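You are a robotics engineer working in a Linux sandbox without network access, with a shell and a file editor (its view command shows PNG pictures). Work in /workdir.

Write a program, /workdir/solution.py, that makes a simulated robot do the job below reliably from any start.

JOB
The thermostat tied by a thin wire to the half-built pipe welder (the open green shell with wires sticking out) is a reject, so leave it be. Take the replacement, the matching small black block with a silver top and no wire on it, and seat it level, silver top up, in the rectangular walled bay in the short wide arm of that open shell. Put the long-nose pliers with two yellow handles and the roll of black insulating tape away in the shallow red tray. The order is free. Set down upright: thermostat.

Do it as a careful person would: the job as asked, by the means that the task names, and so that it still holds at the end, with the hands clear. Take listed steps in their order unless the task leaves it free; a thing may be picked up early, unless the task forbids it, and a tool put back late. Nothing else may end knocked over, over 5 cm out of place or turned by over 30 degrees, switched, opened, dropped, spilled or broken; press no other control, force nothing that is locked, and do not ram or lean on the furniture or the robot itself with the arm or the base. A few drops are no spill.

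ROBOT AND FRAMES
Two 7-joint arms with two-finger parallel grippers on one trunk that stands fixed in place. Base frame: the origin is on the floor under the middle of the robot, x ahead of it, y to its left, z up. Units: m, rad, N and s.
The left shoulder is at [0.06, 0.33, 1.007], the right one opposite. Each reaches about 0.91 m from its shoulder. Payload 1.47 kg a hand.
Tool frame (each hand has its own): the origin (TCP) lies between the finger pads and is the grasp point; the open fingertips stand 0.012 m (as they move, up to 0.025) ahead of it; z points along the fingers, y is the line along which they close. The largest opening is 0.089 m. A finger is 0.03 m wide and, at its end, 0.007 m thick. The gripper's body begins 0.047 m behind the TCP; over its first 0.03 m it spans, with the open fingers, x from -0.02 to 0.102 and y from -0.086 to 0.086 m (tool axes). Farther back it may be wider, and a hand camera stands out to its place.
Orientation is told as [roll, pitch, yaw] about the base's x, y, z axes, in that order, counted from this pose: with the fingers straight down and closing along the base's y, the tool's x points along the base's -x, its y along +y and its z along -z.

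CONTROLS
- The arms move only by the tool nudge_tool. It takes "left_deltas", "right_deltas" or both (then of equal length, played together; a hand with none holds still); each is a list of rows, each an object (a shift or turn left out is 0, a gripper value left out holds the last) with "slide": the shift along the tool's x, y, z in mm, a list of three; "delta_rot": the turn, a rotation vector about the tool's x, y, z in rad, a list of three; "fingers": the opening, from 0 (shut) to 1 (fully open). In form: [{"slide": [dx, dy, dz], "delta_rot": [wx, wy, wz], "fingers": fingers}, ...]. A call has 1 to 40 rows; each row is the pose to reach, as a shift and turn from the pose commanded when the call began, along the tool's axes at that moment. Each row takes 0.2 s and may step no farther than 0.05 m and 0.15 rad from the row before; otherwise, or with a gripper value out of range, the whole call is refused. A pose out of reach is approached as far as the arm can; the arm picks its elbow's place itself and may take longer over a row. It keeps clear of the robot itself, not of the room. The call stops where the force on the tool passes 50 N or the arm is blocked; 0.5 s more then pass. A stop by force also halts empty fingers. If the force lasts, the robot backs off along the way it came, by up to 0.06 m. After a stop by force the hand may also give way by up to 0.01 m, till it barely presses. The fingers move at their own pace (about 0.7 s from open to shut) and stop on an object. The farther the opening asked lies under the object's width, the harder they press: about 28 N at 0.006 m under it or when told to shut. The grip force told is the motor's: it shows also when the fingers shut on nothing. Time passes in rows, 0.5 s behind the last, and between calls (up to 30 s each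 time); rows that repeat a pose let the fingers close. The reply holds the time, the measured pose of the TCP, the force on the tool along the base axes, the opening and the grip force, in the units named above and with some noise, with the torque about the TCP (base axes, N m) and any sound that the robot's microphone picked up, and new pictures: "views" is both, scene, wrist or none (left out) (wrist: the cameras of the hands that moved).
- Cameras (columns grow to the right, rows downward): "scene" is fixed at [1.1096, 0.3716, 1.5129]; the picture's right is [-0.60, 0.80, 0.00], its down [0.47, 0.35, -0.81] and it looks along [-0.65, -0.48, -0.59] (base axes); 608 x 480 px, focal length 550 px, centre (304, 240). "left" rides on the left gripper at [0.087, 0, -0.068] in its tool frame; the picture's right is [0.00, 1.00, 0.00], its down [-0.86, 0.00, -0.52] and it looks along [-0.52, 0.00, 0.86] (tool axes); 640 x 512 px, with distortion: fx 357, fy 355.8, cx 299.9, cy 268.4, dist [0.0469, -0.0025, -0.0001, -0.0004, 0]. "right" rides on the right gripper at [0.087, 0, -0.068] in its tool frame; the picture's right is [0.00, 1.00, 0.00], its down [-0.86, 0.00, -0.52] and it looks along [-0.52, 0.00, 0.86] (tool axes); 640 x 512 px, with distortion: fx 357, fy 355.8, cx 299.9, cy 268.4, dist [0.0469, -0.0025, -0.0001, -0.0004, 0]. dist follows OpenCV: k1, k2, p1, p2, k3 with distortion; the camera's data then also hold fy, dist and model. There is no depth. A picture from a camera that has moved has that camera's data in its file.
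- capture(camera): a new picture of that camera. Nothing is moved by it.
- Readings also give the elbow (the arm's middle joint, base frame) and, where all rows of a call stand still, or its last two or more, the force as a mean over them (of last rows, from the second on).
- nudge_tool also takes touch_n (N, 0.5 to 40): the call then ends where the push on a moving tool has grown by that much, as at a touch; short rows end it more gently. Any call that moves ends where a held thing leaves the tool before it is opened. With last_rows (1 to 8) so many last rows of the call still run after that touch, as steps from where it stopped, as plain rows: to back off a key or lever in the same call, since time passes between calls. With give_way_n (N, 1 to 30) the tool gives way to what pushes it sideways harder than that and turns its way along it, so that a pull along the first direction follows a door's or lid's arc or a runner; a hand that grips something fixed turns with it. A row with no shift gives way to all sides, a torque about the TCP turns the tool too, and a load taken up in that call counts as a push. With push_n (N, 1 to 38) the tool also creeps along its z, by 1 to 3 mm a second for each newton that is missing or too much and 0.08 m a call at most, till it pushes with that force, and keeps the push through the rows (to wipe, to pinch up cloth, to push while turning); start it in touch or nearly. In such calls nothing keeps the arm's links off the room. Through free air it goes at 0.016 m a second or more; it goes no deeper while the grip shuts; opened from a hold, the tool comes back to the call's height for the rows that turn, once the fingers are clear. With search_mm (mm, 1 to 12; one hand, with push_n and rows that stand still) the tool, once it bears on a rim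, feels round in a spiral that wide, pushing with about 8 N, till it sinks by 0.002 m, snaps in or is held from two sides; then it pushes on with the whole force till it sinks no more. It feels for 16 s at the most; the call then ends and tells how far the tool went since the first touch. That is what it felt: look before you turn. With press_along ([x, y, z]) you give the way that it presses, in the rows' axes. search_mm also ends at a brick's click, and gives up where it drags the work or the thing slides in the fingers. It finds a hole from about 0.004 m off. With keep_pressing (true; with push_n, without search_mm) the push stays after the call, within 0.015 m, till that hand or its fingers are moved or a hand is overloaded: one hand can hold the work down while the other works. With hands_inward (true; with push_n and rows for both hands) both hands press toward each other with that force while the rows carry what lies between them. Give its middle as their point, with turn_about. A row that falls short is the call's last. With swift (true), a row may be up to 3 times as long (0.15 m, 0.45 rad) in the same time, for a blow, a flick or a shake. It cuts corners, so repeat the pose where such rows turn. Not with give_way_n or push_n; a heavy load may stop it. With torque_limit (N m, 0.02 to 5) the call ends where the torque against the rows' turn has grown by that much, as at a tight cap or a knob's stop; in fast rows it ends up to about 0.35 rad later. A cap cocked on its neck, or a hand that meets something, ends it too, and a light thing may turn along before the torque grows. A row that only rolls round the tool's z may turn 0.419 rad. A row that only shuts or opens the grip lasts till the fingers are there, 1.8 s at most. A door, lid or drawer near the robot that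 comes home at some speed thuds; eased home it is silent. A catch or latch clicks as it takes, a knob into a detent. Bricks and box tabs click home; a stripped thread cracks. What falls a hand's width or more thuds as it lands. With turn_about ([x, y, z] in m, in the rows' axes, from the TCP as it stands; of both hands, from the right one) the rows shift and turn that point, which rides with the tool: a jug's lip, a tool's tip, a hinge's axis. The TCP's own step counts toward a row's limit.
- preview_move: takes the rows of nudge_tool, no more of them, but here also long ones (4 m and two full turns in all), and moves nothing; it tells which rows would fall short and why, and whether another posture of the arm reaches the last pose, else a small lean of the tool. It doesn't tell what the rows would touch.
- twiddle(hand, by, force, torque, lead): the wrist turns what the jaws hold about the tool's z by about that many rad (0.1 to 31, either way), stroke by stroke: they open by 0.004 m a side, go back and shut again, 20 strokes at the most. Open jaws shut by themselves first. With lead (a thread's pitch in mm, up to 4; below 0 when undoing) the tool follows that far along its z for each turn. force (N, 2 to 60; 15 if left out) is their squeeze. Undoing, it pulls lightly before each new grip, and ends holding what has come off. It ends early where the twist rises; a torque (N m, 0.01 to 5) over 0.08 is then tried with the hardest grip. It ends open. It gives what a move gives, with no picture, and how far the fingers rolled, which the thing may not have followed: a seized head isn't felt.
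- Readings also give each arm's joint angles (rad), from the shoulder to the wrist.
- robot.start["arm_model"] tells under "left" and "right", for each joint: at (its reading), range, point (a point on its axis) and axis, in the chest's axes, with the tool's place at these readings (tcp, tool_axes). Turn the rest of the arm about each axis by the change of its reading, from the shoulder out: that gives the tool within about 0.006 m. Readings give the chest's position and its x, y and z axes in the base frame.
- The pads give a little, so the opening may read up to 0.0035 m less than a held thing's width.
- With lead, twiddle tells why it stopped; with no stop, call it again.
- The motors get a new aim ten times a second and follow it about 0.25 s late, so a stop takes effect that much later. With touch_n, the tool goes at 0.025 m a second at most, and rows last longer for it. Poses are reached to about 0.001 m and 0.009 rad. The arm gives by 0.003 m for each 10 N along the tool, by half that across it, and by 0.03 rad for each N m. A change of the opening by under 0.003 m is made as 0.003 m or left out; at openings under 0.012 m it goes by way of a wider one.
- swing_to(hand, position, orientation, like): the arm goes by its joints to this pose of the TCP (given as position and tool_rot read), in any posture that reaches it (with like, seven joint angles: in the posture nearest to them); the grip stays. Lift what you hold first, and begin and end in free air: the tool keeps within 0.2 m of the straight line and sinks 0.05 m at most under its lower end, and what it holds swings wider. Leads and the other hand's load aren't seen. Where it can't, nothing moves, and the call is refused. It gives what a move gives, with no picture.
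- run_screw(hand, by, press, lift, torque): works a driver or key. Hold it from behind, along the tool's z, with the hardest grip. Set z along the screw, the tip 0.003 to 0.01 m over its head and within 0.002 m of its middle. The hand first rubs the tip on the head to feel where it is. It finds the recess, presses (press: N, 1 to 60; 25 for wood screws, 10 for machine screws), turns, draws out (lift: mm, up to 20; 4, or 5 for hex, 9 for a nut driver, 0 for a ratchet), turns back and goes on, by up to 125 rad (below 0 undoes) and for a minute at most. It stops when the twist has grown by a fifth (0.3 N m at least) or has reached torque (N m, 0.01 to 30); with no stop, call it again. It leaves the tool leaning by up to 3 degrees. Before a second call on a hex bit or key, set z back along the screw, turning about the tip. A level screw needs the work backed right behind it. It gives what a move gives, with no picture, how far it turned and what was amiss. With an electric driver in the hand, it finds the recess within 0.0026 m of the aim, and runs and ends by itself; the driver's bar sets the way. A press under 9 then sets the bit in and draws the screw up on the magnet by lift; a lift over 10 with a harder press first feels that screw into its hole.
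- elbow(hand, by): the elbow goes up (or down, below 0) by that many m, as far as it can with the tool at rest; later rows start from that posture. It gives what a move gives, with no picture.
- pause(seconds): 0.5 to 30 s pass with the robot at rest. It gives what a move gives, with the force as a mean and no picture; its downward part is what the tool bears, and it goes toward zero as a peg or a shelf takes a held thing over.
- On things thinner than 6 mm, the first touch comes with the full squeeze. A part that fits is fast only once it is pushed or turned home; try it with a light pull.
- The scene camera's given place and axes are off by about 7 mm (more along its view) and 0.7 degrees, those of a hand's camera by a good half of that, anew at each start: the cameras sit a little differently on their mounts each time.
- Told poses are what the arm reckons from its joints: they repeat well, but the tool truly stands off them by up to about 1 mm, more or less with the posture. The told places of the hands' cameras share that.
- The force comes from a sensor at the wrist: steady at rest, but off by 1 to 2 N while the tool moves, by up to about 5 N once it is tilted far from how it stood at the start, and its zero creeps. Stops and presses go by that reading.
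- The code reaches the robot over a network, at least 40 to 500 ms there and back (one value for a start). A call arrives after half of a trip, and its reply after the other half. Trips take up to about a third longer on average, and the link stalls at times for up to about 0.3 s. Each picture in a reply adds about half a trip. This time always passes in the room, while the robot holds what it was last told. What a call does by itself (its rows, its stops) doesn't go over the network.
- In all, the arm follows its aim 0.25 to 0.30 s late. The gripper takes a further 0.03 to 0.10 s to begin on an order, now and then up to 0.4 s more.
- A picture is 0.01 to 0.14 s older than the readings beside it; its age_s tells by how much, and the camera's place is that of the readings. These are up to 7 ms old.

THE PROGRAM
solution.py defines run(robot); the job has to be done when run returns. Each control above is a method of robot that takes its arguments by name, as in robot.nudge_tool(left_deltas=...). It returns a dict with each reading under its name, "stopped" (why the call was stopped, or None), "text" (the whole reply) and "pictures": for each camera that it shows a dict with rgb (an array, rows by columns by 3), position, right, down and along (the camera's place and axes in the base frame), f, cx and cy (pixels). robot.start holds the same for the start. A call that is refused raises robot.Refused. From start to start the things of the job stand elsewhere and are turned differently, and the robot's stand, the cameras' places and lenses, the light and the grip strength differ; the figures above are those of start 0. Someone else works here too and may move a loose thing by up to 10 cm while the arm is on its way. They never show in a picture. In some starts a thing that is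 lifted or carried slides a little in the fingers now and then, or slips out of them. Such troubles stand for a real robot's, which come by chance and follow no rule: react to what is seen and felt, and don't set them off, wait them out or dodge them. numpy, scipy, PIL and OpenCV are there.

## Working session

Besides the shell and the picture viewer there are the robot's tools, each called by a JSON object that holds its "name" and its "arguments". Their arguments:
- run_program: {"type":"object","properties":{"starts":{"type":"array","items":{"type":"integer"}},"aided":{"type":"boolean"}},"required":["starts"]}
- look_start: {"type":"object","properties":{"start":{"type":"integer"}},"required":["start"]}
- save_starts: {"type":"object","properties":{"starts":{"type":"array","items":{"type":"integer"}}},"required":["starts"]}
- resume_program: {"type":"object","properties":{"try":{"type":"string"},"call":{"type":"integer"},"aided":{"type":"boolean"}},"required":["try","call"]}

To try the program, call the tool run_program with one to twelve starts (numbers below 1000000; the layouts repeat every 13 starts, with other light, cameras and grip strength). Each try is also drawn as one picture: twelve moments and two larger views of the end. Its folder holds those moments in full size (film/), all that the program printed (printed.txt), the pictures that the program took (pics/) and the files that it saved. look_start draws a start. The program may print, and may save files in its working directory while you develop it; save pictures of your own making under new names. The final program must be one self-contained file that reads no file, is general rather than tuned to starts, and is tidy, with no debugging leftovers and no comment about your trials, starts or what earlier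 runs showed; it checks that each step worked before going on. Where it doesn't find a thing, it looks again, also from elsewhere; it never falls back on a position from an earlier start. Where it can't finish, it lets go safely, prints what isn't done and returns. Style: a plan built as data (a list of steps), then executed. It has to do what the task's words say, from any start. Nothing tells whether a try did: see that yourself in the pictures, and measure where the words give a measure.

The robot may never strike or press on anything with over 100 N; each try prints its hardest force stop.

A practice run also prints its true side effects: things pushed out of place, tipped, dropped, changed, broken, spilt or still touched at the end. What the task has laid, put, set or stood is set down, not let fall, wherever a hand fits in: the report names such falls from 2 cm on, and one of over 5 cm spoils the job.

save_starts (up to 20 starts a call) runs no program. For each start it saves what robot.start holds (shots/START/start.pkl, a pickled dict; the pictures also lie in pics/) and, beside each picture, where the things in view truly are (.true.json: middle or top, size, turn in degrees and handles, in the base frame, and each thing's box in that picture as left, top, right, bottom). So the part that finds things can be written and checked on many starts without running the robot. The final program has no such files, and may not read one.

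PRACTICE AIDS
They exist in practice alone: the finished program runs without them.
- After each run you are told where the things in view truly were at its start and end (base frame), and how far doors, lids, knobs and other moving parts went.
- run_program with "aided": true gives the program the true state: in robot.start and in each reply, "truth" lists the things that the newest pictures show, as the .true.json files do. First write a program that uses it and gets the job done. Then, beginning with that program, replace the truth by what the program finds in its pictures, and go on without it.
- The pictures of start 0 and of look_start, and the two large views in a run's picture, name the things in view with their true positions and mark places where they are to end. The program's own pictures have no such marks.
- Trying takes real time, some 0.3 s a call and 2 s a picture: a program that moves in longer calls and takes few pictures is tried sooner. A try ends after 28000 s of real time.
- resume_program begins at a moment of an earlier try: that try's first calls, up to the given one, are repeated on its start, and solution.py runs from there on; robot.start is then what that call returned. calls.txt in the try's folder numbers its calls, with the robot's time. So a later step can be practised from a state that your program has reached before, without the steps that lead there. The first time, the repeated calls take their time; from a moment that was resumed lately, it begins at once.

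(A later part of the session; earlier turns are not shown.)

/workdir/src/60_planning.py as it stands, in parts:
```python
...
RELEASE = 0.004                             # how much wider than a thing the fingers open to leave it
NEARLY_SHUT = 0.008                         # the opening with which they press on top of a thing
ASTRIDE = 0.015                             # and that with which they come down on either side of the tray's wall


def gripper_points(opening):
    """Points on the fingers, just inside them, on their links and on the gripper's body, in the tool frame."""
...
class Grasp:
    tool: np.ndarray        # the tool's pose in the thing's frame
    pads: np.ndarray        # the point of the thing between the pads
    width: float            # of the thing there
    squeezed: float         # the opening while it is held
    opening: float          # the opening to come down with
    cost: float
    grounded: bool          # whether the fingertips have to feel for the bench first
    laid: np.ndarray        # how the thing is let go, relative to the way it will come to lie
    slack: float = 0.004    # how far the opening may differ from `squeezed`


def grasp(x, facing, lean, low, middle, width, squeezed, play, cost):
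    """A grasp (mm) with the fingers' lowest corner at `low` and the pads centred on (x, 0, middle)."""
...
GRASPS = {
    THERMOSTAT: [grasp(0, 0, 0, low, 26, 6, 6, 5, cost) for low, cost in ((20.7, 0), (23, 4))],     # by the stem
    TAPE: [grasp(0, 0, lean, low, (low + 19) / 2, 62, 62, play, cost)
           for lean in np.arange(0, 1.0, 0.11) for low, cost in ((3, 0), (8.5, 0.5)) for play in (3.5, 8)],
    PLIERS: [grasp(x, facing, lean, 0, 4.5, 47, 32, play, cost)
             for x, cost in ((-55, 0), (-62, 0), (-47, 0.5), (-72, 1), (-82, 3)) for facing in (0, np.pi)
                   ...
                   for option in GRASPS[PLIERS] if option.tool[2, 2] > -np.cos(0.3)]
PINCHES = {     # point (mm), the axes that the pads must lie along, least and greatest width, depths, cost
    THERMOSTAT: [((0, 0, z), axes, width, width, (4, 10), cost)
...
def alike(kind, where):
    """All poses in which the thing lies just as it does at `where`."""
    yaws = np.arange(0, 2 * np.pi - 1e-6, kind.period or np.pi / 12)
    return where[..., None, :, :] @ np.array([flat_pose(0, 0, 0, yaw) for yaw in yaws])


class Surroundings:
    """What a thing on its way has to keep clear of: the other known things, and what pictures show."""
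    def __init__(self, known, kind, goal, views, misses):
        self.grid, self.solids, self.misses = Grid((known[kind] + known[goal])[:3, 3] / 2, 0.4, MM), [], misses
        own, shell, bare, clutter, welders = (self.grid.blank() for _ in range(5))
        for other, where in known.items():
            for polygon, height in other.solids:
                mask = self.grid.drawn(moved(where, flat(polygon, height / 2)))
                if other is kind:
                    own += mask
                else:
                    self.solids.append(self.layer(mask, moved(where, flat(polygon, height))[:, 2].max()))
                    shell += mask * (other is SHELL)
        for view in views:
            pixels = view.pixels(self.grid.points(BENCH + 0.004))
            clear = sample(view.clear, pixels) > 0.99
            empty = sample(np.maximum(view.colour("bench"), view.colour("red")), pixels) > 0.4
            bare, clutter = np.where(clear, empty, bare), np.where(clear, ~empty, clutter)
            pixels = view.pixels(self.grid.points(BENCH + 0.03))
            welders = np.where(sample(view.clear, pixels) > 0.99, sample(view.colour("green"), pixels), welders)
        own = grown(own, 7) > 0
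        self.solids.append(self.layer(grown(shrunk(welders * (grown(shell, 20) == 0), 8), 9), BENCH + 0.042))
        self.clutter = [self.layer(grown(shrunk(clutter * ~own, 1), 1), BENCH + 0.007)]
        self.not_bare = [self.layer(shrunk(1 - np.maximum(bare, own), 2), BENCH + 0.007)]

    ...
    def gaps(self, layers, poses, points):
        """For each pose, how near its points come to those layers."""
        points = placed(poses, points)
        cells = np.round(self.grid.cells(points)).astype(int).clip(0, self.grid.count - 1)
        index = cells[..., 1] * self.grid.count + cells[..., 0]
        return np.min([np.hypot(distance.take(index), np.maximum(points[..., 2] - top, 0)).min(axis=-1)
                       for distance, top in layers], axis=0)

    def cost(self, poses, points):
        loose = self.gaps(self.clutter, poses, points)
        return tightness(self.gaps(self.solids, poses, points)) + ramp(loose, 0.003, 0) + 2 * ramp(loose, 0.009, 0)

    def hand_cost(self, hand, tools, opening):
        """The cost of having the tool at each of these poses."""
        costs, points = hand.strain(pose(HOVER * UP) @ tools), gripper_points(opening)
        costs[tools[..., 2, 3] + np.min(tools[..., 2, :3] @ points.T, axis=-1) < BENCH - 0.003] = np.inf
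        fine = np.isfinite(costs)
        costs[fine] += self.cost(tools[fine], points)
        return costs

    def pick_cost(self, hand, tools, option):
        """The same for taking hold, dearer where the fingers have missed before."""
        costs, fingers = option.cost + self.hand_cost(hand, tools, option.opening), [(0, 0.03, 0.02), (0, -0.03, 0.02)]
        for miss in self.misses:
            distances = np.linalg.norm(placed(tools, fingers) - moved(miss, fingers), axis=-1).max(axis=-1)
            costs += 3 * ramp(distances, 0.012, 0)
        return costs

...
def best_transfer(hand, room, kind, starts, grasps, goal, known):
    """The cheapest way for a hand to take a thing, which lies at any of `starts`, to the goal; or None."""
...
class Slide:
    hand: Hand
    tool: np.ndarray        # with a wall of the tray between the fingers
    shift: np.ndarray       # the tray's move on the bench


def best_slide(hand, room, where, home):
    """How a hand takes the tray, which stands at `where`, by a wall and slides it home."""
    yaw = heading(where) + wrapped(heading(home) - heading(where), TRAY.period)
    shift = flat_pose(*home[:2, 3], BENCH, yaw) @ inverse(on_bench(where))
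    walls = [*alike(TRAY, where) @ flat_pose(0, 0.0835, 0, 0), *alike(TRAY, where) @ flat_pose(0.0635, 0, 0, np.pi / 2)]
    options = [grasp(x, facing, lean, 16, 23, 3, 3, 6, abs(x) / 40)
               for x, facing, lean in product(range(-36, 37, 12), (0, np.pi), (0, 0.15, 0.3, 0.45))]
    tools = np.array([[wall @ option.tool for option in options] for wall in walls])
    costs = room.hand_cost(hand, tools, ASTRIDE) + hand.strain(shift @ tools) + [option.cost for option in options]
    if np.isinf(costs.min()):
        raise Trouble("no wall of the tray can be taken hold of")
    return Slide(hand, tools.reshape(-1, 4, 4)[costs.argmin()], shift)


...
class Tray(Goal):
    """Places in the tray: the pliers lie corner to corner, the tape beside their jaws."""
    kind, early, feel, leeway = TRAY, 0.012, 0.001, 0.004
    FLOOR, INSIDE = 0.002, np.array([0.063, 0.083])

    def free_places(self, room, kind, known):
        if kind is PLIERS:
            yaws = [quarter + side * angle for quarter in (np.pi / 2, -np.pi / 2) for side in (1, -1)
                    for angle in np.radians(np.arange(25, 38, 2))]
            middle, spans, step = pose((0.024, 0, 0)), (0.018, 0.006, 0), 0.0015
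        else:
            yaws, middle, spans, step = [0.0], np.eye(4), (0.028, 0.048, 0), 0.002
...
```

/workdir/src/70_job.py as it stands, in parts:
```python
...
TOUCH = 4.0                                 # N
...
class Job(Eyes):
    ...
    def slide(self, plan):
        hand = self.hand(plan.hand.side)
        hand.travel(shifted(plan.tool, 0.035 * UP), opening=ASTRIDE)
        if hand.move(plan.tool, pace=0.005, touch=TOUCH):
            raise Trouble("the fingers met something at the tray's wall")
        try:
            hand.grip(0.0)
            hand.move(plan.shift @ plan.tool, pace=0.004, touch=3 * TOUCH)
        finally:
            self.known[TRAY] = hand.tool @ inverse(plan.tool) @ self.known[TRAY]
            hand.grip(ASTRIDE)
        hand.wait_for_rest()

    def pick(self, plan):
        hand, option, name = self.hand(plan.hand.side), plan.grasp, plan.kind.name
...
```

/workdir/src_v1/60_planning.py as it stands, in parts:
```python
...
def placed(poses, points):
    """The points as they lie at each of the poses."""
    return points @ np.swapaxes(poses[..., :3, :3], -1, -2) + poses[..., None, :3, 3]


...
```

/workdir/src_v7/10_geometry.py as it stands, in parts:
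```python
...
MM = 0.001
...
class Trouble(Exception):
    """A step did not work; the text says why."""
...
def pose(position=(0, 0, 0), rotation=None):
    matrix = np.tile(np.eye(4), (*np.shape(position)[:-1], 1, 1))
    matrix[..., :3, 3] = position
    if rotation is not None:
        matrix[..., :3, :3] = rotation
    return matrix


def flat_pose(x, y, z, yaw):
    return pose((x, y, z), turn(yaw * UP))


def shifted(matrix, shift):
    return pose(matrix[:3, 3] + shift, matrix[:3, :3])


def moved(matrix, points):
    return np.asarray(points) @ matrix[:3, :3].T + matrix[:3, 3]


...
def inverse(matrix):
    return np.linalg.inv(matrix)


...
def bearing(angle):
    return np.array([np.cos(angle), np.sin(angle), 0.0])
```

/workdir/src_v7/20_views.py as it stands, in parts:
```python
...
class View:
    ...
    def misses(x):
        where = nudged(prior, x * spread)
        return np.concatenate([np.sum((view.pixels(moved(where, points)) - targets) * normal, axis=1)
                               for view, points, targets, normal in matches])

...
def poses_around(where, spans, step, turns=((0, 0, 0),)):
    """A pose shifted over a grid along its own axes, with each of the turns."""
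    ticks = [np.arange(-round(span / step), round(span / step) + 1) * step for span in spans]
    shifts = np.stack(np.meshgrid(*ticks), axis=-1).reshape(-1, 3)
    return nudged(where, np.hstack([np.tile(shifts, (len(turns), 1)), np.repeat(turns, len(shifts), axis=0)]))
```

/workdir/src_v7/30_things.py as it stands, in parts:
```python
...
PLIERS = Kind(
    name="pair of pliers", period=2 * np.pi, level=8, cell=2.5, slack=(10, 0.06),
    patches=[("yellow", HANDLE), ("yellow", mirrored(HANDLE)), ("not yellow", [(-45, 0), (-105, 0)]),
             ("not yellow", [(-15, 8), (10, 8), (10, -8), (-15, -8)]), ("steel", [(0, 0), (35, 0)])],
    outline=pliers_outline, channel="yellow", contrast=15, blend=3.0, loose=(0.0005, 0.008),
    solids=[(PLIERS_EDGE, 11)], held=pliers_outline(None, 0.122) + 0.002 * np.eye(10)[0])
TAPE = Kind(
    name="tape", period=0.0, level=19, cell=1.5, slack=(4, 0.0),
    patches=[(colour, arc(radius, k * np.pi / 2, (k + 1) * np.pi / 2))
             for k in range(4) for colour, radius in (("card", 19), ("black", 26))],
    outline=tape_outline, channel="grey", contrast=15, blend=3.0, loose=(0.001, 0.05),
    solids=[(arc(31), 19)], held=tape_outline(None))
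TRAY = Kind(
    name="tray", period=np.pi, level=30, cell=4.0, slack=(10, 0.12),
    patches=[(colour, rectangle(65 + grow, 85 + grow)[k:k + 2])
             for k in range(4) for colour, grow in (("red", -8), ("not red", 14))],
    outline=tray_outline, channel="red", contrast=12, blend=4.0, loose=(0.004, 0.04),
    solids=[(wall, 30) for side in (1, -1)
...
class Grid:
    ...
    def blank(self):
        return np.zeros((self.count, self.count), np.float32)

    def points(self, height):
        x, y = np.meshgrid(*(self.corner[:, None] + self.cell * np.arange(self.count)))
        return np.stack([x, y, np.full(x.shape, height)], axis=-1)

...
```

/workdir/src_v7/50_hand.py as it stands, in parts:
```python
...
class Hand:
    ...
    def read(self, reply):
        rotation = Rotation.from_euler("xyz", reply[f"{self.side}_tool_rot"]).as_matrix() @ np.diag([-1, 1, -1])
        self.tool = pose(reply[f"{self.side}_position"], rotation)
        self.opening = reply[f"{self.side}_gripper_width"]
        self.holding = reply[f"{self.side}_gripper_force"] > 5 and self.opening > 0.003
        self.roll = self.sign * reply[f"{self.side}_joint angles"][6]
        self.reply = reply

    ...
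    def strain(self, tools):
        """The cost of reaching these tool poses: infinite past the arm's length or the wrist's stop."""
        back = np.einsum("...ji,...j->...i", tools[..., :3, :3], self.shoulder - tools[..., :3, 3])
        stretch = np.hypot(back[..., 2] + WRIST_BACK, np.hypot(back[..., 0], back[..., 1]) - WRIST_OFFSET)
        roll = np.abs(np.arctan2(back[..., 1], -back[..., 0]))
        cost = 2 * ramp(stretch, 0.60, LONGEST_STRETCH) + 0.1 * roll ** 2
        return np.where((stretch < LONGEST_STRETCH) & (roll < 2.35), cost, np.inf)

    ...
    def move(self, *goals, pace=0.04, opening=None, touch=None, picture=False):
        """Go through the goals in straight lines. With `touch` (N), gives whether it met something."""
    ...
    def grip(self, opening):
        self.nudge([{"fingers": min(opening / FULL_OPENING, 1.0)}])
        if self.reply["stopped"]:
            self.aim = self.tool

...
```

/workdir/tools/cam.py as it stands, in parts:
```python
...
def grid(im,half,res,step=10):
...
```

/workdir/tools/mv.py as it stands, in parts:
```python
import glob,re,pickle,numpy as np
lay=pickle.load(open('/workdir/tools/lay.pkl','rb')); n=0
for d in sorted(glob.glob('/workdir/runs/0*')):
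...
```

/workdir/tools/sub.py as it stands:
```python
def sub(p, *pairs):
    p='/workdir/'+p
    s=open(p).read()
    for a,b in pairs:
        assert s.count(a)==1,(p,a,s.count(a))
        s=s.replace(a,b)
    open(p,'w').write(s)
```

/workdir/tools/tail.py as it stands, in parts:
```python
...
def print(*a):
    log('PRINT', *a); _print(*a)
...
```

{"name": "run_program", "arguments": {"starts": [1699,1712,1692,1702], "aided": true}}

```text
start 1699: the program ran to its end; ended at 295 s after 121 calls; force stops 0; side effects: none; picture: runs/045_start1699/film.png
truly, at the start (base frame, m): spare thermostat middle [0.58, -0.03, 0.815], turned -165.0 degrees; thermostat bay of the half-built welder top [0.582, 0.229, 0.802], turned -73.0 degrees; long-nose pliers middle [0.642, -0.078, 0.805], turned -178.0 degrees; thermostat tray middle [0.778, -0.219, 0.82], turned -14.0 degrees; insulating tape middle [0.599, -0.28, 0.809], turned 18.0 degrees; cord brown core middle [0.611, 0.207, 0.822]; black lamp link middle [0.605, 0.231, 0.813]; short red lamp lead middle [0.615, 0.247, 0.826]; short lead sleeve middle [0.619, 0.255, 0.829], turned -23.0 degrees; half-built pipe welder middle [0.589, 0.222, 0.82], turned -73.0 degrees; long red lamp lead middle [0.652, 0.216, 0.825]; cord blue core middle [0.659, 0.197, 0.823]; rubber band middle [0.591, 0.295, 0.822]; splice sleeve middle [0.668, 0.213, 0.827], turned -23.0 degrees; cord grommet middle [0.666, 0.106, 0.808], turned -76.0 degrees; thermostat capillary middle [0.653, 0.263, 0.823]
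truly, at the end (base frame, m): spare thermostat middle [0.58, -0.03, 0.815], turned -165.0 degrees; thermostat bay of the half-built welder top [0.582, 0.229, 0.802], turned -73.0 degrees; long-nose pliers middle [0.785, -0.216, 0.817], turned -131.0 degrees; thermostat tray middle [0.785, -0.219, 0.819], turned -13.0 degrees; insulating tape middle [0.784, -0.17, 0.818], turned 98.0 degrees; bubble wrap middle [0.594, 0.496, 0.813], its own corners [[0.598, 0.451, 0.819], [0.562, 0.519, 0.822], [0.555, 0.514, 0.808], [0.592, 0.451, 0.808]], 39% lying open; wrapped heating plate middle [0.595, 0.504, 0.811], turned 118.0 degrees; taped sheet of dot stickers middle [0.537, 0.41, 0.768], its own corners [[0.527, 0.43, 0.748], [0.527, 0.39, 0.748], [0.548, 0.39, 0.788], [0.548, 0.43, 0.788]], 53% lying open; bubble wrap middle [0.588, 0.322, 0.82], its own corners [[0.592, 0.369, 0.817], [0.612, 0.295, 0.827], [0.63, 0.283, 0.826], [0.6, 0.365, 0.809]], 44% lying open; steel stand foot middle [0.622, 0.423, 0.809], turned -63.0 degrees; rubber band middle [0.591, 0.295, 0.822]; wide sleeve middle [0.643, 0.394, 0.801], turned -33.0 degrees; half-built pipe welder middle [0.589, 0.222, 0.82], turned -73.0 degrees; flat heat sink middle [0.65, 0.535, 0.808], turned 45.0 degrees; taped sheet of dot stickers middle [0.532, 0.305, 0.754], its own corners [[0.518, 0.34, 0.72], [0.518, 0.27, 0.72], [0.548, 0.27, 0.788], [0.548, 0.34, 0.788]], 46% lying open; flat heat sink middle [0.668, 0.458, 0.808], turned 36.0 degrees
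truly, parts that move: long-nose pliers moving arm turns from 0 (shut) to -14 (open) degrees: 0 at the start, -14 to 0 on the way, 0 at the end; finished welder dial turns from 0 (shut) to 240 (open) degrees: 0 at the start, 0 to 0 on the way, 0 at the end
put the insulating tape in the red tray True
put the long-nose pliers in the red tray: the right arm stopped in row 11 (right hand): the held thing left the tool; the commanded pose is now the measured one; looking again
put the long-nose pliers in the red tray: the right arm stopped in row 6 (right hand): the held thing left the tool; the commanded pose is now the measured one; looking again
put the long-nose pliers in the red tray: the right arm stopped in row 5 (right hand): the held thing left the tool; the commanded pose is now the measured one; looking again
put the long-nose pliers in the red tray True
away True
home True
put the insulating tape in the red tray True
put the long-nose pliers in the red tray True

start 1712: the program ran to its end; ended at 236 s after 90 calls; force stops 0; side effects: none; picture: runs/045_start1712/film.png
truly, at the start (base frame, m): spare thermostat middle [0.58, -0.03, 0.815], turned -165.0 degrees; thermostat bay of the half-built welder top [0.582, 0.229, 0.802], turned -73.0 degrees; long-nose pliers middle [0.642, -0.078, 0.805], turned -178.0 degrees; thermostat tray middle [0.778, -0.219, 0.82], turned -14.0 degrees; insulating tape middle [0.599, -0.28, 0.809], turned 18.0 degrees; long-nose pliers moving arm middle [0.615, -0.1, 0.805], turned to 0.0 degrees (shut 0.0, open -14.0); cord brown core middle [0.611, 0.207, 0.822]; short red lamp lead middle [0.615, 0.247, 0.826]; half-built pipe welder middle [0.589, 0.222, 0.82], turned -73.0 degrees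; short lead sleeve middle [0.619, 0.255, 0.829], turned -23.0 degrees; rubber band middle [0.591, 0.295, 0.822]; bubble wrap middle [0.588, 0.322, 0.82], its own corners [[0.592, 0.369, 0.817], [0.612, 0.295, 0.827], [0.63, 0.283, 0.826], [0.6, 0.365, 0.809]], 44% lying open; long red lamp lead middle [0.652, 0.216, 0.825]; cord blue core middle [0.659, 0.197, 0.823]; splice sleeve middle [0.668, 0.213, 0.827], turned -23.0 degrees; taped sheet of dot stickers middle [0.532, 0.305, 0.754], its own corners [[0.518, 0.34, 0.72], [0.518, 0.27, 0.72], [0.548, 0.27, 0.788], [0.548, 0.34, 0.788]], 46% lying open
truly, at the end (base frame, m): spare thermostat middle [0.58, -0.03, 0.815], turned -165.0 degrees; thermostat bay of the half-built welder top [0.582, 0.229, 0.802], turned -73.0 degrees; long-nose pliers middle [0.768, -0.21, 0.816], turned -132.0 degrees; thermostat tray middle [0.781, -0.22, 0.82], turned -15.0 degrees; insulating tape middle [0.766, -0.166, 0.816], turned 86.0 degrees; rubber band middle [0.586, 0.521, 0.814]; bubble wrap middle [0.594, 0.496, 0.813], its own corners [[0.598, 0.451, 0.819], [0.562, 0.519, 0.822], [0.555, 0.514, 0.808], [0.592, 0.451, 0.808]], 39% lying open; wrapped heating plate middle [0.595, 0.504, 0.811], turned 118.0 degrees; taped sheet of dot stickers middle [0.537, 0.41, 0.768], its own corners [[0.527, 0.43, 0.748], [0.527, 0.39, 0.748], [0.548, 0.39, 0.788], [0.548, 0.43, 0.788]], 53% lying open; bubble wrap middle [0.588, 0.322, 0.82], its own corners [[0.592, 0.369, 0.817], [0.612, 0.295, 0.827], [0.63, 0.283, 0.826], [0.6, 0.365, 0.809]], 44% lying open; steel stand foot middle [0.622, 0.423, 0.809], turned -63.0 degrees; rubber band middle [0.591, 0.295, 0.822]; wide sleeve middle [0.643, 0.394, 0.801], turned -33.0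 degrees; half-built pipe welder middle [0.589, 0.222, 0.82], turned -73.0 degrees; flat heat sink middle [0.65, 0.535, 0.808], turned 45.0 degrees; taped sheet of dot stickers middle [0.532, 0.305, 0.754], its own corners [[0.518, 0.34, 0.72], [0.518, 0.27, 0.72], [0.548, 0.27, 0.788], [0.548, 0.34, 0.788]], 46% lying open
truly, parts that move: long-nose pliers moving arm turns from 0 (shut) to -14 (open) degrees: 0 at the start, -14 to 0 on the way, 0 at the end; finished welder dial turns from 0 (shut) to 240 (open) degrees: 0 at the start, 0 to 0 on the way, 0 at the end
put the insulating tape in the red tray: the tape does not fit in as it sits in the fingers; looking again
put the insulating tape in the red tray True
put the long-nose pliers in the red tray True
away True
home True
put the insulating tape in the red tray True
put the long-nose pliers in the red tray True

start 1692: the program ran to its end; ended at 241 s after 87 calls; force stops 0; side effects: none; picture: runs/045_start1692/film.png
truly, at the start (base frame, m): spare thermostat middle [0.532, 0.051, 0.815], turned -93.0 degrees; thermostat bay of the half-built welder top [0.532, 0.229, 0.802], turned -73.0 degrees; long-nose pliers middle [0.621, -0.081, 0.805], turned 179.0 degrees; thermostat tray middle [0.712, -0.206, 0.817], turned -18.0 degrees; insulating tape middle [0.569, -0.4, 0.809], turned -118.0 degrees; cord brown core middle [0.561, 0.207, 0.822]; short red lamp lead middle [0.565, 0.247, 0.826]; black lamp link middle [0.555, 0.231, 0.813]; short lead sleeve middle [0.569, 0.255, 0.829], turned -23.0 degrees; long red lamp lead middle [0.602, 0.216, 0.825]; cord blue core middle [0.609, 0.197, 0.823]; half-built pipe welder middle [0.539, 0.222, 0.82], turned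 -73.0 degrees; splice sleeve middle [0.618, 0.213, 0.827], turned -23.0 degrees; rubber band middle [0.541, 0.295, 0.822]; cord grommet middle [0.616, 0.106, 0.808], turned -76.0 degrees; thermostat capillary middle [0.603, 0.263, 0.823]
truly, at the end (base frame, m): spare thermostat middle [0.532, 0.051, 0.815], turned -93.0 degrees; thermostat bay of the half-built welder top [0.532, 0.229, 0.802], turned -73.0 degrees; long-nose pliers middle [0.739, -0.16, 0.813], turned -162.0 degrees; thermostat tray middle [0.733, -0.16, 0.816], turned -47.0 degrees; insulating tape middle [0.747, -0.123, 0.814], turned -121.0 degrees; bubble wrap middle [0.544, 0.497, 0.813], its own corners [[0.548, 0.451, 0.819], [0.512, 0.519, 0.822], [0.505, 0.514, 0.808], [0.542, 0.451, 0.808]], 39% lying open; wrapped heating plate middle [0.545, 0.504, 0.811], turned 118.0 degrees; bubble wrap middle [0.538, 0.322, 0.82], its own corners [[0.542, 0.369, 0.817], [0.562, 0.295, 0.827], [0.58, 0.283, 0.826], [0.55, 0.365, 0.809]], 44% lying open; steel stand foot middle [0.572, 0.423, 0.809], turned -63.0 degrees; taped sheet of dot stickers middle [0.487, 0.41, 0.768], its own corners [[0.477, 0.43, 0.748], [0.477, 0.39, 0.748], [0.498, 0.39, 0.788], [0.498, 0.43, 0.788]], 53% lying open; rubber band middle [0.541, 0.295, 0.822]; wide sleeve middle [0.593, 0.394, 0.801], turned -33.0 degrees; flat heat sink middle [0.618, 0.458, 0.808], turned 36.0 degrees; half-built pipe welder middle [0.539, 0.222, 0.82], turned -73.0 degrees; smoothing paddle middle [0.616, 0.474, 0.82], turned 44.0 degrees; solder wire middle [0.644, 0.425, 0.82]
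truly, parts that move: long-nose pliers moving arm turns from 0 (shut) to -14 (open) degrees: 0 at the start, -14 to 0 on the way, 0 at the end; finished welder dial turns from 0 (shut) to 240 (open) degrees: 0 at the start, 0 to 0 on the way, 0 at the end
put the insulating tape in the red tray True
put the long-nose pliers in the red tray True
away True
leave the red tray where it stood: the fingers met something at the tray's wall; looking again
leave the red tray where it stood: the fingers met something at the tray's wall; looking again
leave the red tray where it stood: the fingers met something at the tray's wall; looking again
home False
put the insulating tape in the red tray True
put the long-nose pliers in the red tray True

start 1702: the program ran to its end; ended at 260 s after 99 calls; force stops 0; side effects: none; picture: runs/045_start1702/film.png
truly, at the start (base frame, m): spare thermostat middle [0.627, -0.084, 0.815], turned 163.0 degrees; thermostat bay of the half-built welder top [0.632, 0.229, 0.802], turned -73.0 degrees; long-nose pliers middle [0.684, -0.035, 0.805], turned -176.0 degrees; thermostat tray middle [0.835, -0.197, 0.821], turned 20.0 degrees; insulating tape middle [0.651, -0.21, 0.809], turned 38.0 degrees; cord brown core middle [0.667, 0.21, 0.823]; black lamp link middle [0.655, 0.231, 0.813]; short red lamp lead middle [0.665, 0.247, 0.826]; half-built pipe welder middle [0.639, 0.222, 0.82], turned -73.0 degrees; short lead sleeve middle [0.669, 0.255, 0.829], turned -23.0 degrees; rubber band middle [0.641, 0.295, 0.822]; long red lamp lead middle [0.704, 0.224, 0.826]; cord blue core middle [0.715, 0.208, 0.823]; bubble wrap middle [0.638, 0.322, 0.82], its own corners [[0.642, 0.369, 0.817], [0.662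, 0.295, 0.827], [0.68, 0.283, 0.826], [0.65, 0.365, 0.809]], 44% lying open; long-nose pliers moving arm middle [0.658, -0.058, 0.805], turned to 0.0 degrees (shut 0.0, open -14.0); splice sleeve middle [0.721, 0.225, 0.827], turned -8.0 degrees
truly, at the end (base frame, m): spare thermostat middle [0.62, -0.086, 0.815], turned 175.0 degrees; thermostat bay of the half-built welder top [0.632, 0.229, 0.802], turned -73.0 degrees; long-nose pliers middle [0.832, -0.199, 0.81], turned 145.0 degrees; thermostat tray middle [0.836, -0.196, 0.816], turned 20.0 degrees; insulating tape middle [0.83, -0.24, 0.822], turned -8.0 degrees; rubber band middle [0.636, 0.521, 0.814]; bubble wrap middle [0.644, 0.496, 0.813], its own corners [[0.648, 0.451, 0.819], [0.612, 0.519, 0.822], [0.605, 0.514, 0.808], [0.642, 0.451, 0.808]], 39% lying open; taped sheet of dot stickers middle [0.587, 0.41, 0.768], its own corners [[0.577, 0.43, 0.748], [0.577, 0.39, 0.748], [0.598, 0.39, 0.788], [0.598, 0.43, 0.788]], 53% lying open; wrapped heating plate middle [0.645, 0.504, 0.811], turned 118.0 degrees; bubble wrap middle [0.638, 0.322, 0.82], its own corners [[0.642, 0.369, 0.817], [0.662, 0.295, 0.827], [0.68, 0.283, 0.826], [0.65, 0.365, 0.809]], 44% lying open; rubber band middle [0.641, 0.295, 0.822]; steel stand foot middle [0.672, 0.423, 0.809], turned -63.0 degrees; taped sheet of dot stickers middle [0.582, 0.305, 0.754], its own corners [[0.568, 0.34, 0.72], [0.568, 0.27, 0.72], [0.598, 0.27, 0.788], [0.598, 0.34, 0.788]], 46% lying open; half-built pipe welder middle [0.639, 0.222, 0.82], turned -73.0 degrees; wide sleeve middle [0.693, 0.394, 0.801], turned -33.0 degrees; flat heat sink middle [0.7, 0.535, 0.808], turned 45.0 degrees
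truly, parts that move: long-nose pliers moving arm turns from 0 (shut) to -14 (open) degrees: 0 at the start, -14 to 0 on the way, 0 at the end
put the insulating tape in the red tray True
put the long-nose pliers in the red tray: the fingers met something beside the pair of pliers; looking again
put the long-nose pliers in the red tray: the fingers did not close on the pair of pliers; looking again
put the long-nose pliers in the red tray: the right arm stopped in row 8 (right hand): the held thing left the tool; the commanded pose is now the measured one; looking again
put the long-nose pliers in the red tray True
leave the red tray where it stood: no wall of the tray can be taken hold of
away False
home True
put the insulating tape in the red tray True
put the long-nose pliers in the red tray True
```

```bash
cd /workdir; for r in 1692 1702; do echo == $r; grep -n -E "SLIDE|LOCATED tray|PRINT|PLACE moved|^PLAN" runs/045_start$r/log.txt | cut -c1-200 | uniq -f1 | tail -22; done; n=$(grep -n "PLAN SLIDE" runs/045_start1692/log.txt | sed -n 2p | cut -d: -f1); sed -n "$n,+6p" runs/045_start1692/log.txt | cut -c1-250; echo; grep -E "held tape|PLACE|^PLAN tape" runs/045_start1712/log.txt | cut -c1-220
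```

```text
== 1692
76:    PLACE moved [-0.8 -0.6  0.6 -5.7 -3.6 -0. ]
108:LOCATED tray [ 713.2 -205.2  800.     0.5  161.1] TRUE [0.714, -0.205, 0.816] yaw -19.0 tilt 1 [0.8, 0.832]
116:PRINT put the long-nose pliers in the red tray True
121:LOCATED tray [ 713.2 -205.2  800.     0.6  161.1] TRUE [0.714, -0.205, 0.816] yaw -19.0 tilt 1 [0.8, 0.832]
122:PLAN SLIDE [ 652.8 -184.5  839.8  179.4   71.1] -> [ 688.9 -112.   839.8  179.4   42.6] gap 3.0s
137:LOCATED tray [ 732.1 -159.3  799.9    0.1  132.6] TRUE [0.732, -0.159, 0.816] yaw -47.0 tilt 1 [0.8, 0.832]
138:PRINT away True
143:LOCATED tray [ 732.3 -159.1  800.3    0.1  132.6] TRUE [0.732, -0.159, 0.816] yaw -47.0 tilt 1 [0.8, 0.832]
144:PLAN SLIDE [ 662.6 -206.8  840.7  179.9  -47.4] -> [ 673.8 -279.2  840.7  179.9  -18.8] gap 2.8s
147:PRINT leave the red tray where it stood: the fingers met something at the tray's wall; looking again
153:LOCATED tray [ 732.  -159.   799.8    0.1  132.8] TRUE [0.732, -0.16, 0.816] yaw -47.0 tilt 1 [0.8, 0.831]
154:PLAN SLIDE [ 662.4 -206.9  840.1  179.9  -47.2] -> [ 673.8 -279.3  840.1  179.9  -18.8] gap 2.7s
157:PRINT leave the red tray where it stood: the fingers met something at the tray's wall; looking again
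163:LOCATED tray [ 731.9 -159.3  799.8    0.   132.8] TRUE [0.733, -0.16, 0.816] yaw -47.0 tilt 1 [0.8, 0.831]
164:PLAN SLIDE [ 662.4 -207.2  840.3  180.   -47.2] -> [ 673.8 -279.2  840.3  180.   -18.8] gap 2.3s
167:PRINT leave the red tray where it stood: the fingers met something at the tray's wall; looking again
173:LOCATED tray [ 731.8 -159.2  799.7    0.1  132.8] TRUE [0.733, -0.16, 0.816] yaw -47.0 tilt 1 [0.8, 0.831]
174:PRINT home False
179:LOCATED tray [ 732.  -159.3  799.9    0.1  132.7] TRUE [0.733, -0.16, 0.816] yaw -47.0 tilt 1 [0.8, 0.831]
190:PRINT put the insulating tape in the red tray True
195:LOCATED tray [ 732.6 -159.3  799.9    0.1  132.7] TRUE [0.733, -0.16, 0.816] yaw -47.0 tilt 1 [0.8, 0.831]
203:PRINT put the long-nose pliers in the red tray True
== 1702
62:LOCATED tray [ 835.1 -193.5  803.7    2.5   20.2] TRUE [0.835, -0.196, 0.817] yaw 20.0 tilt 2 [0.8, 0.835]
68:PLAN pair of pliers right Tray cost 12.7 pads [-62.    0.    4.5] open 61 lean 27>26 tilt 0>2 start [710.1 -39.  800.1   0.1   4.4] place [ 856.6 -203.4  804.9    2.5  -34.9] gaps pick 91.0 place 6
77:PRINT put the long-nose pliers in the red tray: the fingers did not close on the pair of pliers; looking again
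82:LOCATED tray [ 835.  -193.5  803.9    2.5   20.2] TRUE [0.835, -0.196, 0.817] yaw 20.0 tilt 2 [0.8, 0.835]
88:PLAN pair of pliers right Bench cost 13.2 pads [0.  0.  7.8] open 31 lean 17>16 tilt 2>1 start [712.  -26.3 803.4   1.8  13.4] place [698.7 -48.  800.5   1.2 -31.6] gaps pick 70.9 place 68.1 body 4
104:LOCATED tray [ 835.1 -193.8  804.     2.6   20.2] TRUE [0.835, -0.196, 0.817] yaw 20.0 tilt 2 [0.8, 0.835]
110:PLAN pair of pliers right Tray cost 10.1 pads [-62.    0.    4.5] open 61 lean 27>26 tilt 0>3 start [697.5 -47.2 800.1   0.1 -33.4] place [ 856.6 -203.6  805.1    2.6  -34.9] gaps pick 118.6 place
121:PRINT put the long-nose pliers in the red tray: the right arm stopped in row 8 (right hand): the held thing left the tool; the commanded pose is now the measured one; looking again
126:LOCATED tray [ 836.3 -193.1  804.1    2.2   20.5] TRUE [0.836, -0.195, 0.817] yaw 20.0 tilt 2 [0.8, 0.834]
134:PLAN pair of pliers right Tray cost 9.2 pads [-62.    0.    4.5] open 61 lean 27>26 tilt 0>2 start [762.1 -90.6 800.1   0.1 -15.4] place [ 858.5 -204.2  805.4    2.2  -34.5] gaps pick 36.2 place 5
147:    PLACE moved [ -0.1  -2.2  -1.1  20.   -9.5 -15.2]
173:LOCATED tray [ 836.2 -193.3  803.     1.5   20. ] TRUE [0.836, -0.196, 0.816] yaw 20.0 tilt 1 [0.8, 0.832]
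181:PRINT put the long-nose pliers in the red tray True
186:LOCATED tray [ 835.8 -193.4  803.     1.6   20. ] TRUE [0.836, -0.196, 0.816] yaw 20.0 tilt 1 [0.8, 0.832]
188:PRINT leave the red tray where it stood: no wall of the tray can be taken hold of
189:PRINT away False
194:LOCATED tray [ 835.9 -193.3  803.     1.5   20. ] TRUE [0.836, -0.196, 0.816] yaw 20.0 tilt 1 [0.8, 0.832]
195:PRINT home True
200:LOCATED tray [ 835.9 -193.3  803.     1.6   20. ] TRUE [0.836, -0.196, 0.816] yaw 20.0 tilt 1 [0.8, 0.832]
208:PRINT put the insulating tape in the red tray True
213:LOCATED tray [ 836.  -193.3  803.     1.5   20. ] TRUE [0.836, -0.196, 0.816] yaw 20.0 tilt 1 [0.8, 0.832]
221:PRINT put the long-nose pliers in the red tray True
PLAN SLIDE [ 662.6 -206.8  840.7  179.9  -47.4] -> [ 673.8 -279.2  840.7  179.9  -18.8] gap 2.8s
  #68 187.3 nudge r n=10 [0.663, -0.2065, 0.876] w 0.0148 0.1 F [0.3, 0.1, 0.5] q [0.5, 0.6, -0.4, 1.5, 0.3, 1.1, 0.9] el 1.2189   
  #69 189.9 nudge r n=8 [0.6631, -0.2064, 0.8442] w 0.0148 0.1 F [-0.6, 0.4, 2.1] q [0.5, 0.7, -0.4, 1.5, 0.3, 1.0, 0.9] el 1.2111 touch  stopped in row 8 (right hand): the force on the tool changed by as much as was asked; the commanded pose now l
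PRINT leave the red tray where it stood: the fingers met something at the tray's wall; looking again
  #70 191.3 nudge r n=3 [0.6625, -0.2065, 0.8845] w 0.0148 0.1 F [-0.7, 0.2, 0.4] q [0.5, 0.6, -0.4, 1.5, 0.3, 1.1, 0.9] el 1.2219   
  #71 194.0 nudge r n=10 [0.675, -0.1741, 0.9951] w 0.036 0.1 F [-0.6, 0.3, 0.2] q [0.5, 0.3, -0.3, 1.6, 0.1, 0.9, -0.1] el 1.2651  PIC 
    spot tray r=0.03 0.3s 0.98*0.97 [ 732.  -159.   799.8    0.1  132.8]

PLAN tape right Tray cost 14.7 pads [ 0.  0. 11.] open 78 lean 19>20 tilt 0>3 start [ 598.9 -280.1  799.2    0.1  -15. ] place [ 762.9 -170.6  803.9    3.   -29.1] gaps pick 66.8 place 1.0 body 4.4 13.3s
    held tape support 0.97 moved [ 0.2 -0.  -0.2  0.8 15.3 -0.4] at [ 598.2 -280.7  848.5    1.4  -15. ] 0.1s TRUE [0.599, -0.28, 0.859] yaw 18.0 tilt 0 [0.849, 0.868]
    held tape support 0.98 moved [-0.1  0.  -0.2 -0.2 -1.2  0. ] at [ 763.7 -168.6  848.9    2.9  -29. ] 0.1s TRUE [0.764, -0.168, 0.859] yaw 4.0 tilt 2 [0.848, 0.87]
PLAN tape right Tray cost 14.1 pads [ 0.   0.  13.8] open 78 lean 13>10 tilt 0>3 start [ 598.4 -279.7  799.2    0.   -15. ] place [ 771.5 -170.5  803.7    3.    60.8] gaps pick 60.3 place 1.0 body 6.0 11.6s
    held tape support 0.96 moved [-0.1 -0.  -0.7 -0.3 -3.6 -0.1] at [ 598.4 -280.3  849.4    0.3  -15.1] 0.1s TRUE [0.599, -0.28, 0.86] yaw 18.0 tilt 0 [0.85, 0.869]
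    held tape support 0.89 moved [-0.   0.1 -0.5  0.4 31.1 -0.8] at [ 770.8 -169.3  850.6    4.4   60.6] 0.1s TRUE [0.772, -0.168, 0.862] yaw 94.0 tilt 3 [0.851, 0.873]
    PLACE moved [-1.7  1.6  0.2  6.1  2.2  1.2]
    PLACE moved [-0.4  0.3 -0.3  0.8 -1.7  2.5]
```

```bash
cd /workdir; cat src/*.py > tools/cur.py; cd tools; python - <<'E'
from cur import *
np.set_printoptions(precision=1,suppress=True,linewidth=200)
tray=flat_pose(.7776,-.2189,.8041,np.radians(166))
known={TRAY:tray,TAPE:flat_pose(.599,-.28,.8,0)}
room=Surroundings(known,TAPE,TRAY,[],[])
class R: start={'right_tool_rot':[0,0,0],'right_position':[.4,-.3,1.1],'right_gripper_width':.08,'right_gripper_force':0,'right_joint angles':[0]*7}
hand=Hand(R,'right')
opt=grasp(0,0,0.33,3,11,62,62,8,0)
place=flat_pose(.7629,-.1706,.8039,np.radians(-29.1))
places=poses_around(place,(.004,.004,0),MM)
tools=places@opt.tool
for op in (.066,.0603):
    print(op); print(1e3*room.gaps(room.solids,tools,gripper_points(op)).reshape(9,9))
print(hand.strain(tools).reshape(9,9)[::4,::4])
pts=moved(inverse(tray)@place@opt.tool,gripper_points(.066))*1e3
print(pts[(pts[:,2]<33)&((np.abs(pts[:,0])>58)|(np.abs(pts[:,1])>78))])
E
```

```text
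0.066
[[0. 0. 0. 0. 0. 0. 0. 0. 0.]
 [0. 0. 0. 0. 0. 0. 0. 0. 0.]
 [0. 0. 0. 0. 0. 0. 0. 0. 0.]
 [0. 0. 0. 0. 0. 0. 0. 0. 0.]
 [0. 0. 0. 0. 0. 0. 0. 0. 0.]
 [0. 0. 0. 0. 0. 0. 0. 0. 0.]
 [0. 0. 0. 0. 0. 0. 0. 0. 0.]
 [0. 0. 0. 0. 0. 0. 0. 0. 0.]
 [0. 0. 0. 0. 0. 0. 0. 0. 0.]]
0.0603
[[0. 0. 0. 0. 0. 0. 0. 0. 0.]
 [0. 0. 0. 0. 0. 0. 0. 0. 0.]
 [0. 0. 0. 0. 0. 0. 0. 0. 0.]
 [0. 0. 0. 0. 0. 0. 0. 0. 0.]
 [0. 0. 0. 0. 0. 0. 0. 0. 0.]
 [0. 0. 0. 0. 0. 0. 0. 0. 0.]
 [0. 0. 0. 0. 0. 0. 0. 0. 0.]
 [0. 0. 0. 0. 0. 0. 0. 0. 0.]
 [0. 0. 0. 0. 0. 0. 0. 0. 0.]]
[[0.1 0.1 0.1]
 [0.1 0.1 0.1]
 [0.1 0.1 0.1]]
[[ 26.7 -81.3   3.7]
 [ 25.8 -84.7   3.7]
 [ 11.2 -80.7   8.9]
 [ 30.4 -78.7  12.2]
 [ 34.5 -79.8  24.5]
 [ 28.6 -85.5  12.2]
 [ 32.7 -86.5  24.5]
 [ 20.4 -90.5  14.5]
 [ 24.4 -91.6  26.8]
 [ 13.1 -84.9  17.4]
 [ 17.1 -86.   29.7]
 [  3.9 -86.   20.3]
 [  8.  -87.1  32.6]]
```

```bash
cd /workdir; cat > /tmp/e.py <<'E'
import sys; sys.path.insert(0,'/workdir/tools')
from sub import sub
sub('src/60_planning.py',
('''        own, shell, bare, clutter, welders = (self.grid.blank() for _ in range(5))
''','''        self.tray = known.get(TRAY, pose())
        own, shell, bare, clutter, welders = (self.grid.blank() for _ in range(5))
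'''),
('''    def hand_cost(self, hand, tools, opening):
''','''    def through_wall(self, tools, points):
        """For each tool pose, whether one finger has points below the tray's rim both inside and outside it."""
        fingers = placed((inverse(self.tray) @ tools)[:, None], points.reshape(2, -1, 3))
        low, inside = fingers[..., 2] < Tray.RIM, np.all(np.abs(fingers[..., :2]) < Tray.INSIDE, axis=-1)
        return np.any(np.any(low & inside, axis=-1) & np.any(low & ~inside, axis=-1), axis=-1)

    def hand_cost(self, hand, tools, opening):
'''),
('''        costs[fine] += self.cost(tools[fine], points)
        return costs
''','''        costs[fine] += self.cost(tools[fine], points)
        fine = np.isfinite(costs)
        costs[fine] += np.where(self.through_wall(tools[fine], points), np.inf, 0)
        return costs
'''),
('''    FLOOR, INSIDE = 0.002, np.array([0.063, 0.083])''','''    FLOOR, RIM, INSIDE = 0.002, 0.030, np.array([0.063, 0.083])'''),
('''    options = [grasp(x, facing, lean, 16, 23, 3, 3, 6, abs(x) / 40)
               for x, facing, lean in product(range(-36, 37, 12), (0, np.pi), (0, 0.15, 0.3, 0.45))]
''','''    options = [grasp(x, facing, lean, 18, 24, 3, 3, 6, abs(x) / 40)
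               for x, facing, lean in product(range(-48, 49, 12), (0, np.pi), np.arange(0, 0.8, 0.15))]
'''),
('''    costs = room.hand_cost(hand, tools, ASTRIDE) + hand.strain(shift @ tools) + [option.cost for option in options]
''','''    costs = np.transpose([room.pick_cost(hand, tools[:, k], option) for k, option in enumerate(options)])
    costs += hand.strain(shift @ tools)
'''))
sub('src/70_job.py',
('''        if hand.move(plan.tool, pace=0.005, touch=TOUCH):
            raise Trouble("the fingers met something at the tray's wall")
        try:
            hand.grip(0.0)
            hand.move(plan.shift @ plan.tool, pace=0.004, touch=3 * TOUCH)
        finally:
            self.known[TRAY] = hand.tool @ inverse(plan.tool) @ self.known[TRAY]
''','''        hand.move(plan.tool, pace=0.005, touch=TOUCH)
        tool = hand.aim
        if tool[2, 3] > plan.tool[2, 3] + 0.006:
            self.misses[TRAY].append(plan.tool)
            raise Trouble("the fingers met something at the tray's wall")
        try:
            hand.grip(0.0)
            hand.move(plan.shift @ tool, pace=0.004, touch=3 * TOUCH)
        finally:
            self.known[TRAY] = hand.tool @ inverse(tool) @ self.known[TRAY]
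'''))
E
python /tmp/e.py; sed -n '/^def best_slide/,/^# ---/p' src/60_planning.py
```

```text
def best_slide(hand, room, where, home):
    """How a hand takes the tray, which stands at `where`, by a wall and slides it home."""
    yaw = heading(where) + wrapped(heading(home) - heading(where), TRAY.period)
    shift = flat_pose(*home[:2, 3], BENCH, yaw) @ inverse(on_bench(where))
    walls = [*alike(TRAY, where) @ flat_pose(0, 0.0835, 0, 0), *alike(TRAY, where) @ flat_pose(0.0635, 0, 0, np.pi / 2)]
    options = [grasp(x, facing, lean, 18, 24, 3, 3, 6, abs(x) / 40)
               for x, facing, lean in product(range(-48, 49, 12), (0, np.pi), np.arange(0, 0.8, 0.15))]
    tools = np.array([[wall @ option.tool for option in options] for wall in walls])
    costs = np.transpose([room.pick_cost(hand, tools[:, k], option) for k, option in enumerate(options)])
    costs += hand.strain(shift @ tools)
    if np.isinf(costs.min()):
        raise Trouble("no wall of the tray can be taken hold of")
    return Slide(hand, tools.reshape(-1, 4, 4)[costs.argmin()], shift)


# ---------------------------------------------------------------- where things go
```

```bash
cd /workdir; cat > /tmp/e.py <<'E'
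import sys,re; sys.path.insert(0,'/workdir/tools')
from sub import sub
s=open('/workdir/src/60_planning.py').read()
a=s.index('    walls = [*alike(TRAY'); b=s.index('\n\n\n# ---------------------------------------------------------------- where things go')
sub('src/60_planning.py',
(s[a:b],'''    plans = []
    for option in GRASPS[TRAY]:
        tools = alike(TRAY, where) @ option.tool
        costs = room.pick_cost(hand, tools, option) + hand.strain(shift @ tools)
        plans += [Slide(hand, tool, option.opening, shift, cost) for tool, cost in zip(tools, costs) if cost < np.inf]
    if not plans:
        raise Trouble("no wall of the tray can be taken hold of")
    return min(plans, key=lambda plan: plan.cost)'''),
('''    shift: np.ndarray       # the tray's move on the bench
''','''    opening: float
    shift: np.ndarray       # the tray's move on the bench
    cost: float
'''),
('''ASTRIDE = 0.015                             # and that with which they come down on either side of the tray's wall
''',''),
('''PINCHES = {''','''GRASPS[TRAY] = [replace(option, tool=wall @ option.tool)                                            # by a wall
                for x, facing, lean in product(range(-48, 49, 12), (0, np.pi), np.arange(0, 0.8, 0.15))
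                for option in [grasp(x, facing, lean, 18, 24, 3, 3, 6, abs(x) / 40)]
                for wall in (flat_pose(0, 0.0835, 0, 0), flat_pose(0.0635, 0, 0, np.pi / 2))]
PINCHES = {'''))
sub('src/70_job.py',('opening=ASTRIDE','opening=plan.opening'),('hand.grip(ASTRIDE)','hand.grip(plan.opening)'))
E
python /tmp/e.py; awk 'length>120{print FILENAME": "FNR}' src/*.py; cat src/*.py > tools/cur.py; cd tools; cat > planall.py <<'E'
from cur import *
import cur,sys,time
from multiprocessing import Pool
L={0:((.569,-.096,-162),(.740,-.250,-75),(.558,-.48)),1:((.642,-.078,-178),(.8,-.188,-1),(.721,-.316)),2:((.621,-.081,179),(.724,-.217,-22),(.569,-.4)),
3:((.642,-.078,-178),(.768,-.172,-91),(.629,-.291)),4:((.692,-.028,-178),(.818,-.122,-91),(.676,-.203)),5:((.592,-.078,-178),(.718,-.172,-91),(.563,-.238)),
6:((.592,-.078,-178),(.763,-.188,2),(.541,-.158)),7:((.731,-.138,-4),(.768,-.224,-92),(.602,-.255)),8:((.642,-.128,-178),(.779,-.251,-79),(.62,-.349)),
9:((.642,-.078,-178),(.778,-.219,-14),(.599,-.28)),10:((.746,-.066,174),(.849,-.18,104),(.63,-.216)),11:((.738,-.078,-176),(.819,-.167,-90),(.912,-.503)),12:((.684,-.035,-176),(.835,-.197,20),(.651,-.21))}
class R: start={'right_tool_rot':[0,0,0],'right_position':[.4,-.3,1.1],'right_gripper_width':.08,'right_gripper_force':0,'right_joint angles':[0]*7}
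def one(n):
    p,t,ta=L[n]; hand=Hand(R,'right'); out=f'L{n}'
    for check in (False,True):
        known={TRAY:flat_pose(t[0],t[1],.801,np.radians(t[2])),TAPE:flat_pose(*ta,.8,0),PLIERS:flat_pose(p[0],p[1],.8,np.radians(p[2]+180))@pose((.026,0,0))}
        out+='\n   '+('new' if check else 'old')
        for kind in (TAPE,PLIERS):
            room=Surroundings(known,kind,TRAY,[],[]); t0=time.process_time()
            if not check: room.tray=pose()
            plan=best_transfer(hand,room,kind,alike(kind,known[kind]),GRASPS[kind],Tray(),known)
            if plan is None: out+=f' | {kind.name} NONE'; continue
            room.tray=known[TRAY]; tool=plan.place@plan.grasp.tool; pts=gripper_points(plan.grasp.width+RELEASE)
            out+=f' | {kind.name[-6:]} cost {plan.cost:.1f} gap {1e3*room.gaps(room.solids,tool,pts):.1f} through {room.through_wall(tool[None],pts)[0]} {time.process_time()-t0:.0f}s'
            known[kind]=plan.place
    ok=0
    for a in np.arange(8)*np.pi/4:
        for sw in (-.4,.4):
            sh=shifted(known[TRAY],.05*bearing(a))@flat_pose(0,0,0,sw)@inverse(known[TRAY])
            k={q:sh@w for q,w in known.items()}
            try: best_slide(hand,Surroundings(k,TRAY,TRAY,[],[]),k[TRAY],known[TRAY]); ok+=1
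            except Trouble: pass
    return out+f' slide {ok}/16'
with Pool(4) as p: print('\n'.join(p.map(one,range(13))))
E
OMP_NUM_THREADS=1 python planall.py
```

```text
L0
   old | tape cost 7.7 gap 5.8 through False 8s | pliers cost 3.8 gap 8.8 through False 0s
   new | tape cost 7.7 gap 5.8 through False 8s | pliers cost 3.8 gap 8.8 through False 0s slide 16/16
L1
   old | tape cost 10.8 gap 4.0 through False 9s | pliers cost 4.0 gap 4.4 through False 0s
   new | tape cost 10.8 gap 4.0 through False 9s | pliers cost 4.0 gap 4.4 through False 0s slide 16/16
L2
   old | tape cost 6.2 gap 4.2 through False 12s | pliers cost 2.6 gap 12.2 through False 0s
   new | tape cost 6.2 gap 4.2 through False 12s | pliers cost 2.6 gap 12.2 through False 0s slide 16/16
L3
   old | tape cost 8.9 gap 4.0 through False 8s | pliers cost 2.2 gap 5.2 through False 0s
   new | tape cost 8.9 gap 4.0 through False 8s | pliers cost 2.2 gap 5.2 through False 0s slide 16/16
L4
   old | tape cost 15.7 gap 4.0 through False 7s | pliers cost 4.5 gap 12.0 through False 0s
   new | tape cost 15.7 gap 4.0 through False 8s | pliers cost 4.5 gap 12.0 through False 0s slide 16/16
L5
   old | tape cost 6.7 gap 4.0 through False 10s | pliers cost 1.9 gap 12.2 through False 0s
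   new | tape cost 6.7 gap 4.0 through False 10s | pliers cost 1.9 gap 12.2 through False 0s slide 16/16
L6
   old | tape cost 6.7 gap 4.6 through False 12s | pliers cost 2.2 gap 8.2 through False 0s
   new | tape cost 6.7 gap 4.6 through False 11s | pliers cost 2.2 gap 8.2 through False 0s slide 16/16
L7
   old | tape cost 8.0 gap 4.0 through False 8s | pliers cost 6.4 gap 4.0 through False 0s
   new | tape cost 8.0 gap 4.0 through False 8s | pliers cost 6.4 gap 4.0 through False 0s slide 16/16
L8
   old | tape cost 10.5 gap 3.2 through False 8s | pliers cost 2.8 gap 16.2 through False 0s
   new | tape cost 10.5 gap 3.2 through False 8s | pliers cost 2.8 gap 16.2 through False 0s slide 16/16
L9
   old | tape cost 8.8 gap 4.0 through False 9s | pliers cost 2.1 gap 6.6 through False 0s
   new | tape cost 8.8 gap 4.0 through False 10s | pliers cost 2.1 gap 6.6 through False 0s slide 16/16
L10
   old | tape cost 17.5 gap 5.0 through False 8s | pliers cost 7.2 gap 15.2 through False 0s
   new | tape cost 17.5 gap 5.0 through False 7s | pliers cost 7.2 gap 15.2 through False 0s slide 16/16
L11
   old | tape cost 18.5 gap 5.8 through False 8s | pliers cost 2.6 gap 12.0 through False 0s
   new | tape cost 18.5 gap 5.8 through False 7s | pliers cost 2.6 gap 12.0 through False 0s slide 16/16
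L12
   old | tape cost 16.8 gap 1.0 through True 6s | pliers cost 5.4 gap 5.0 through False 0s
   new | tape cost 16.8 gap 2.2 through False 6s | pliers cost 6.5 gap 3.6 through False 0s slide 16/16
```

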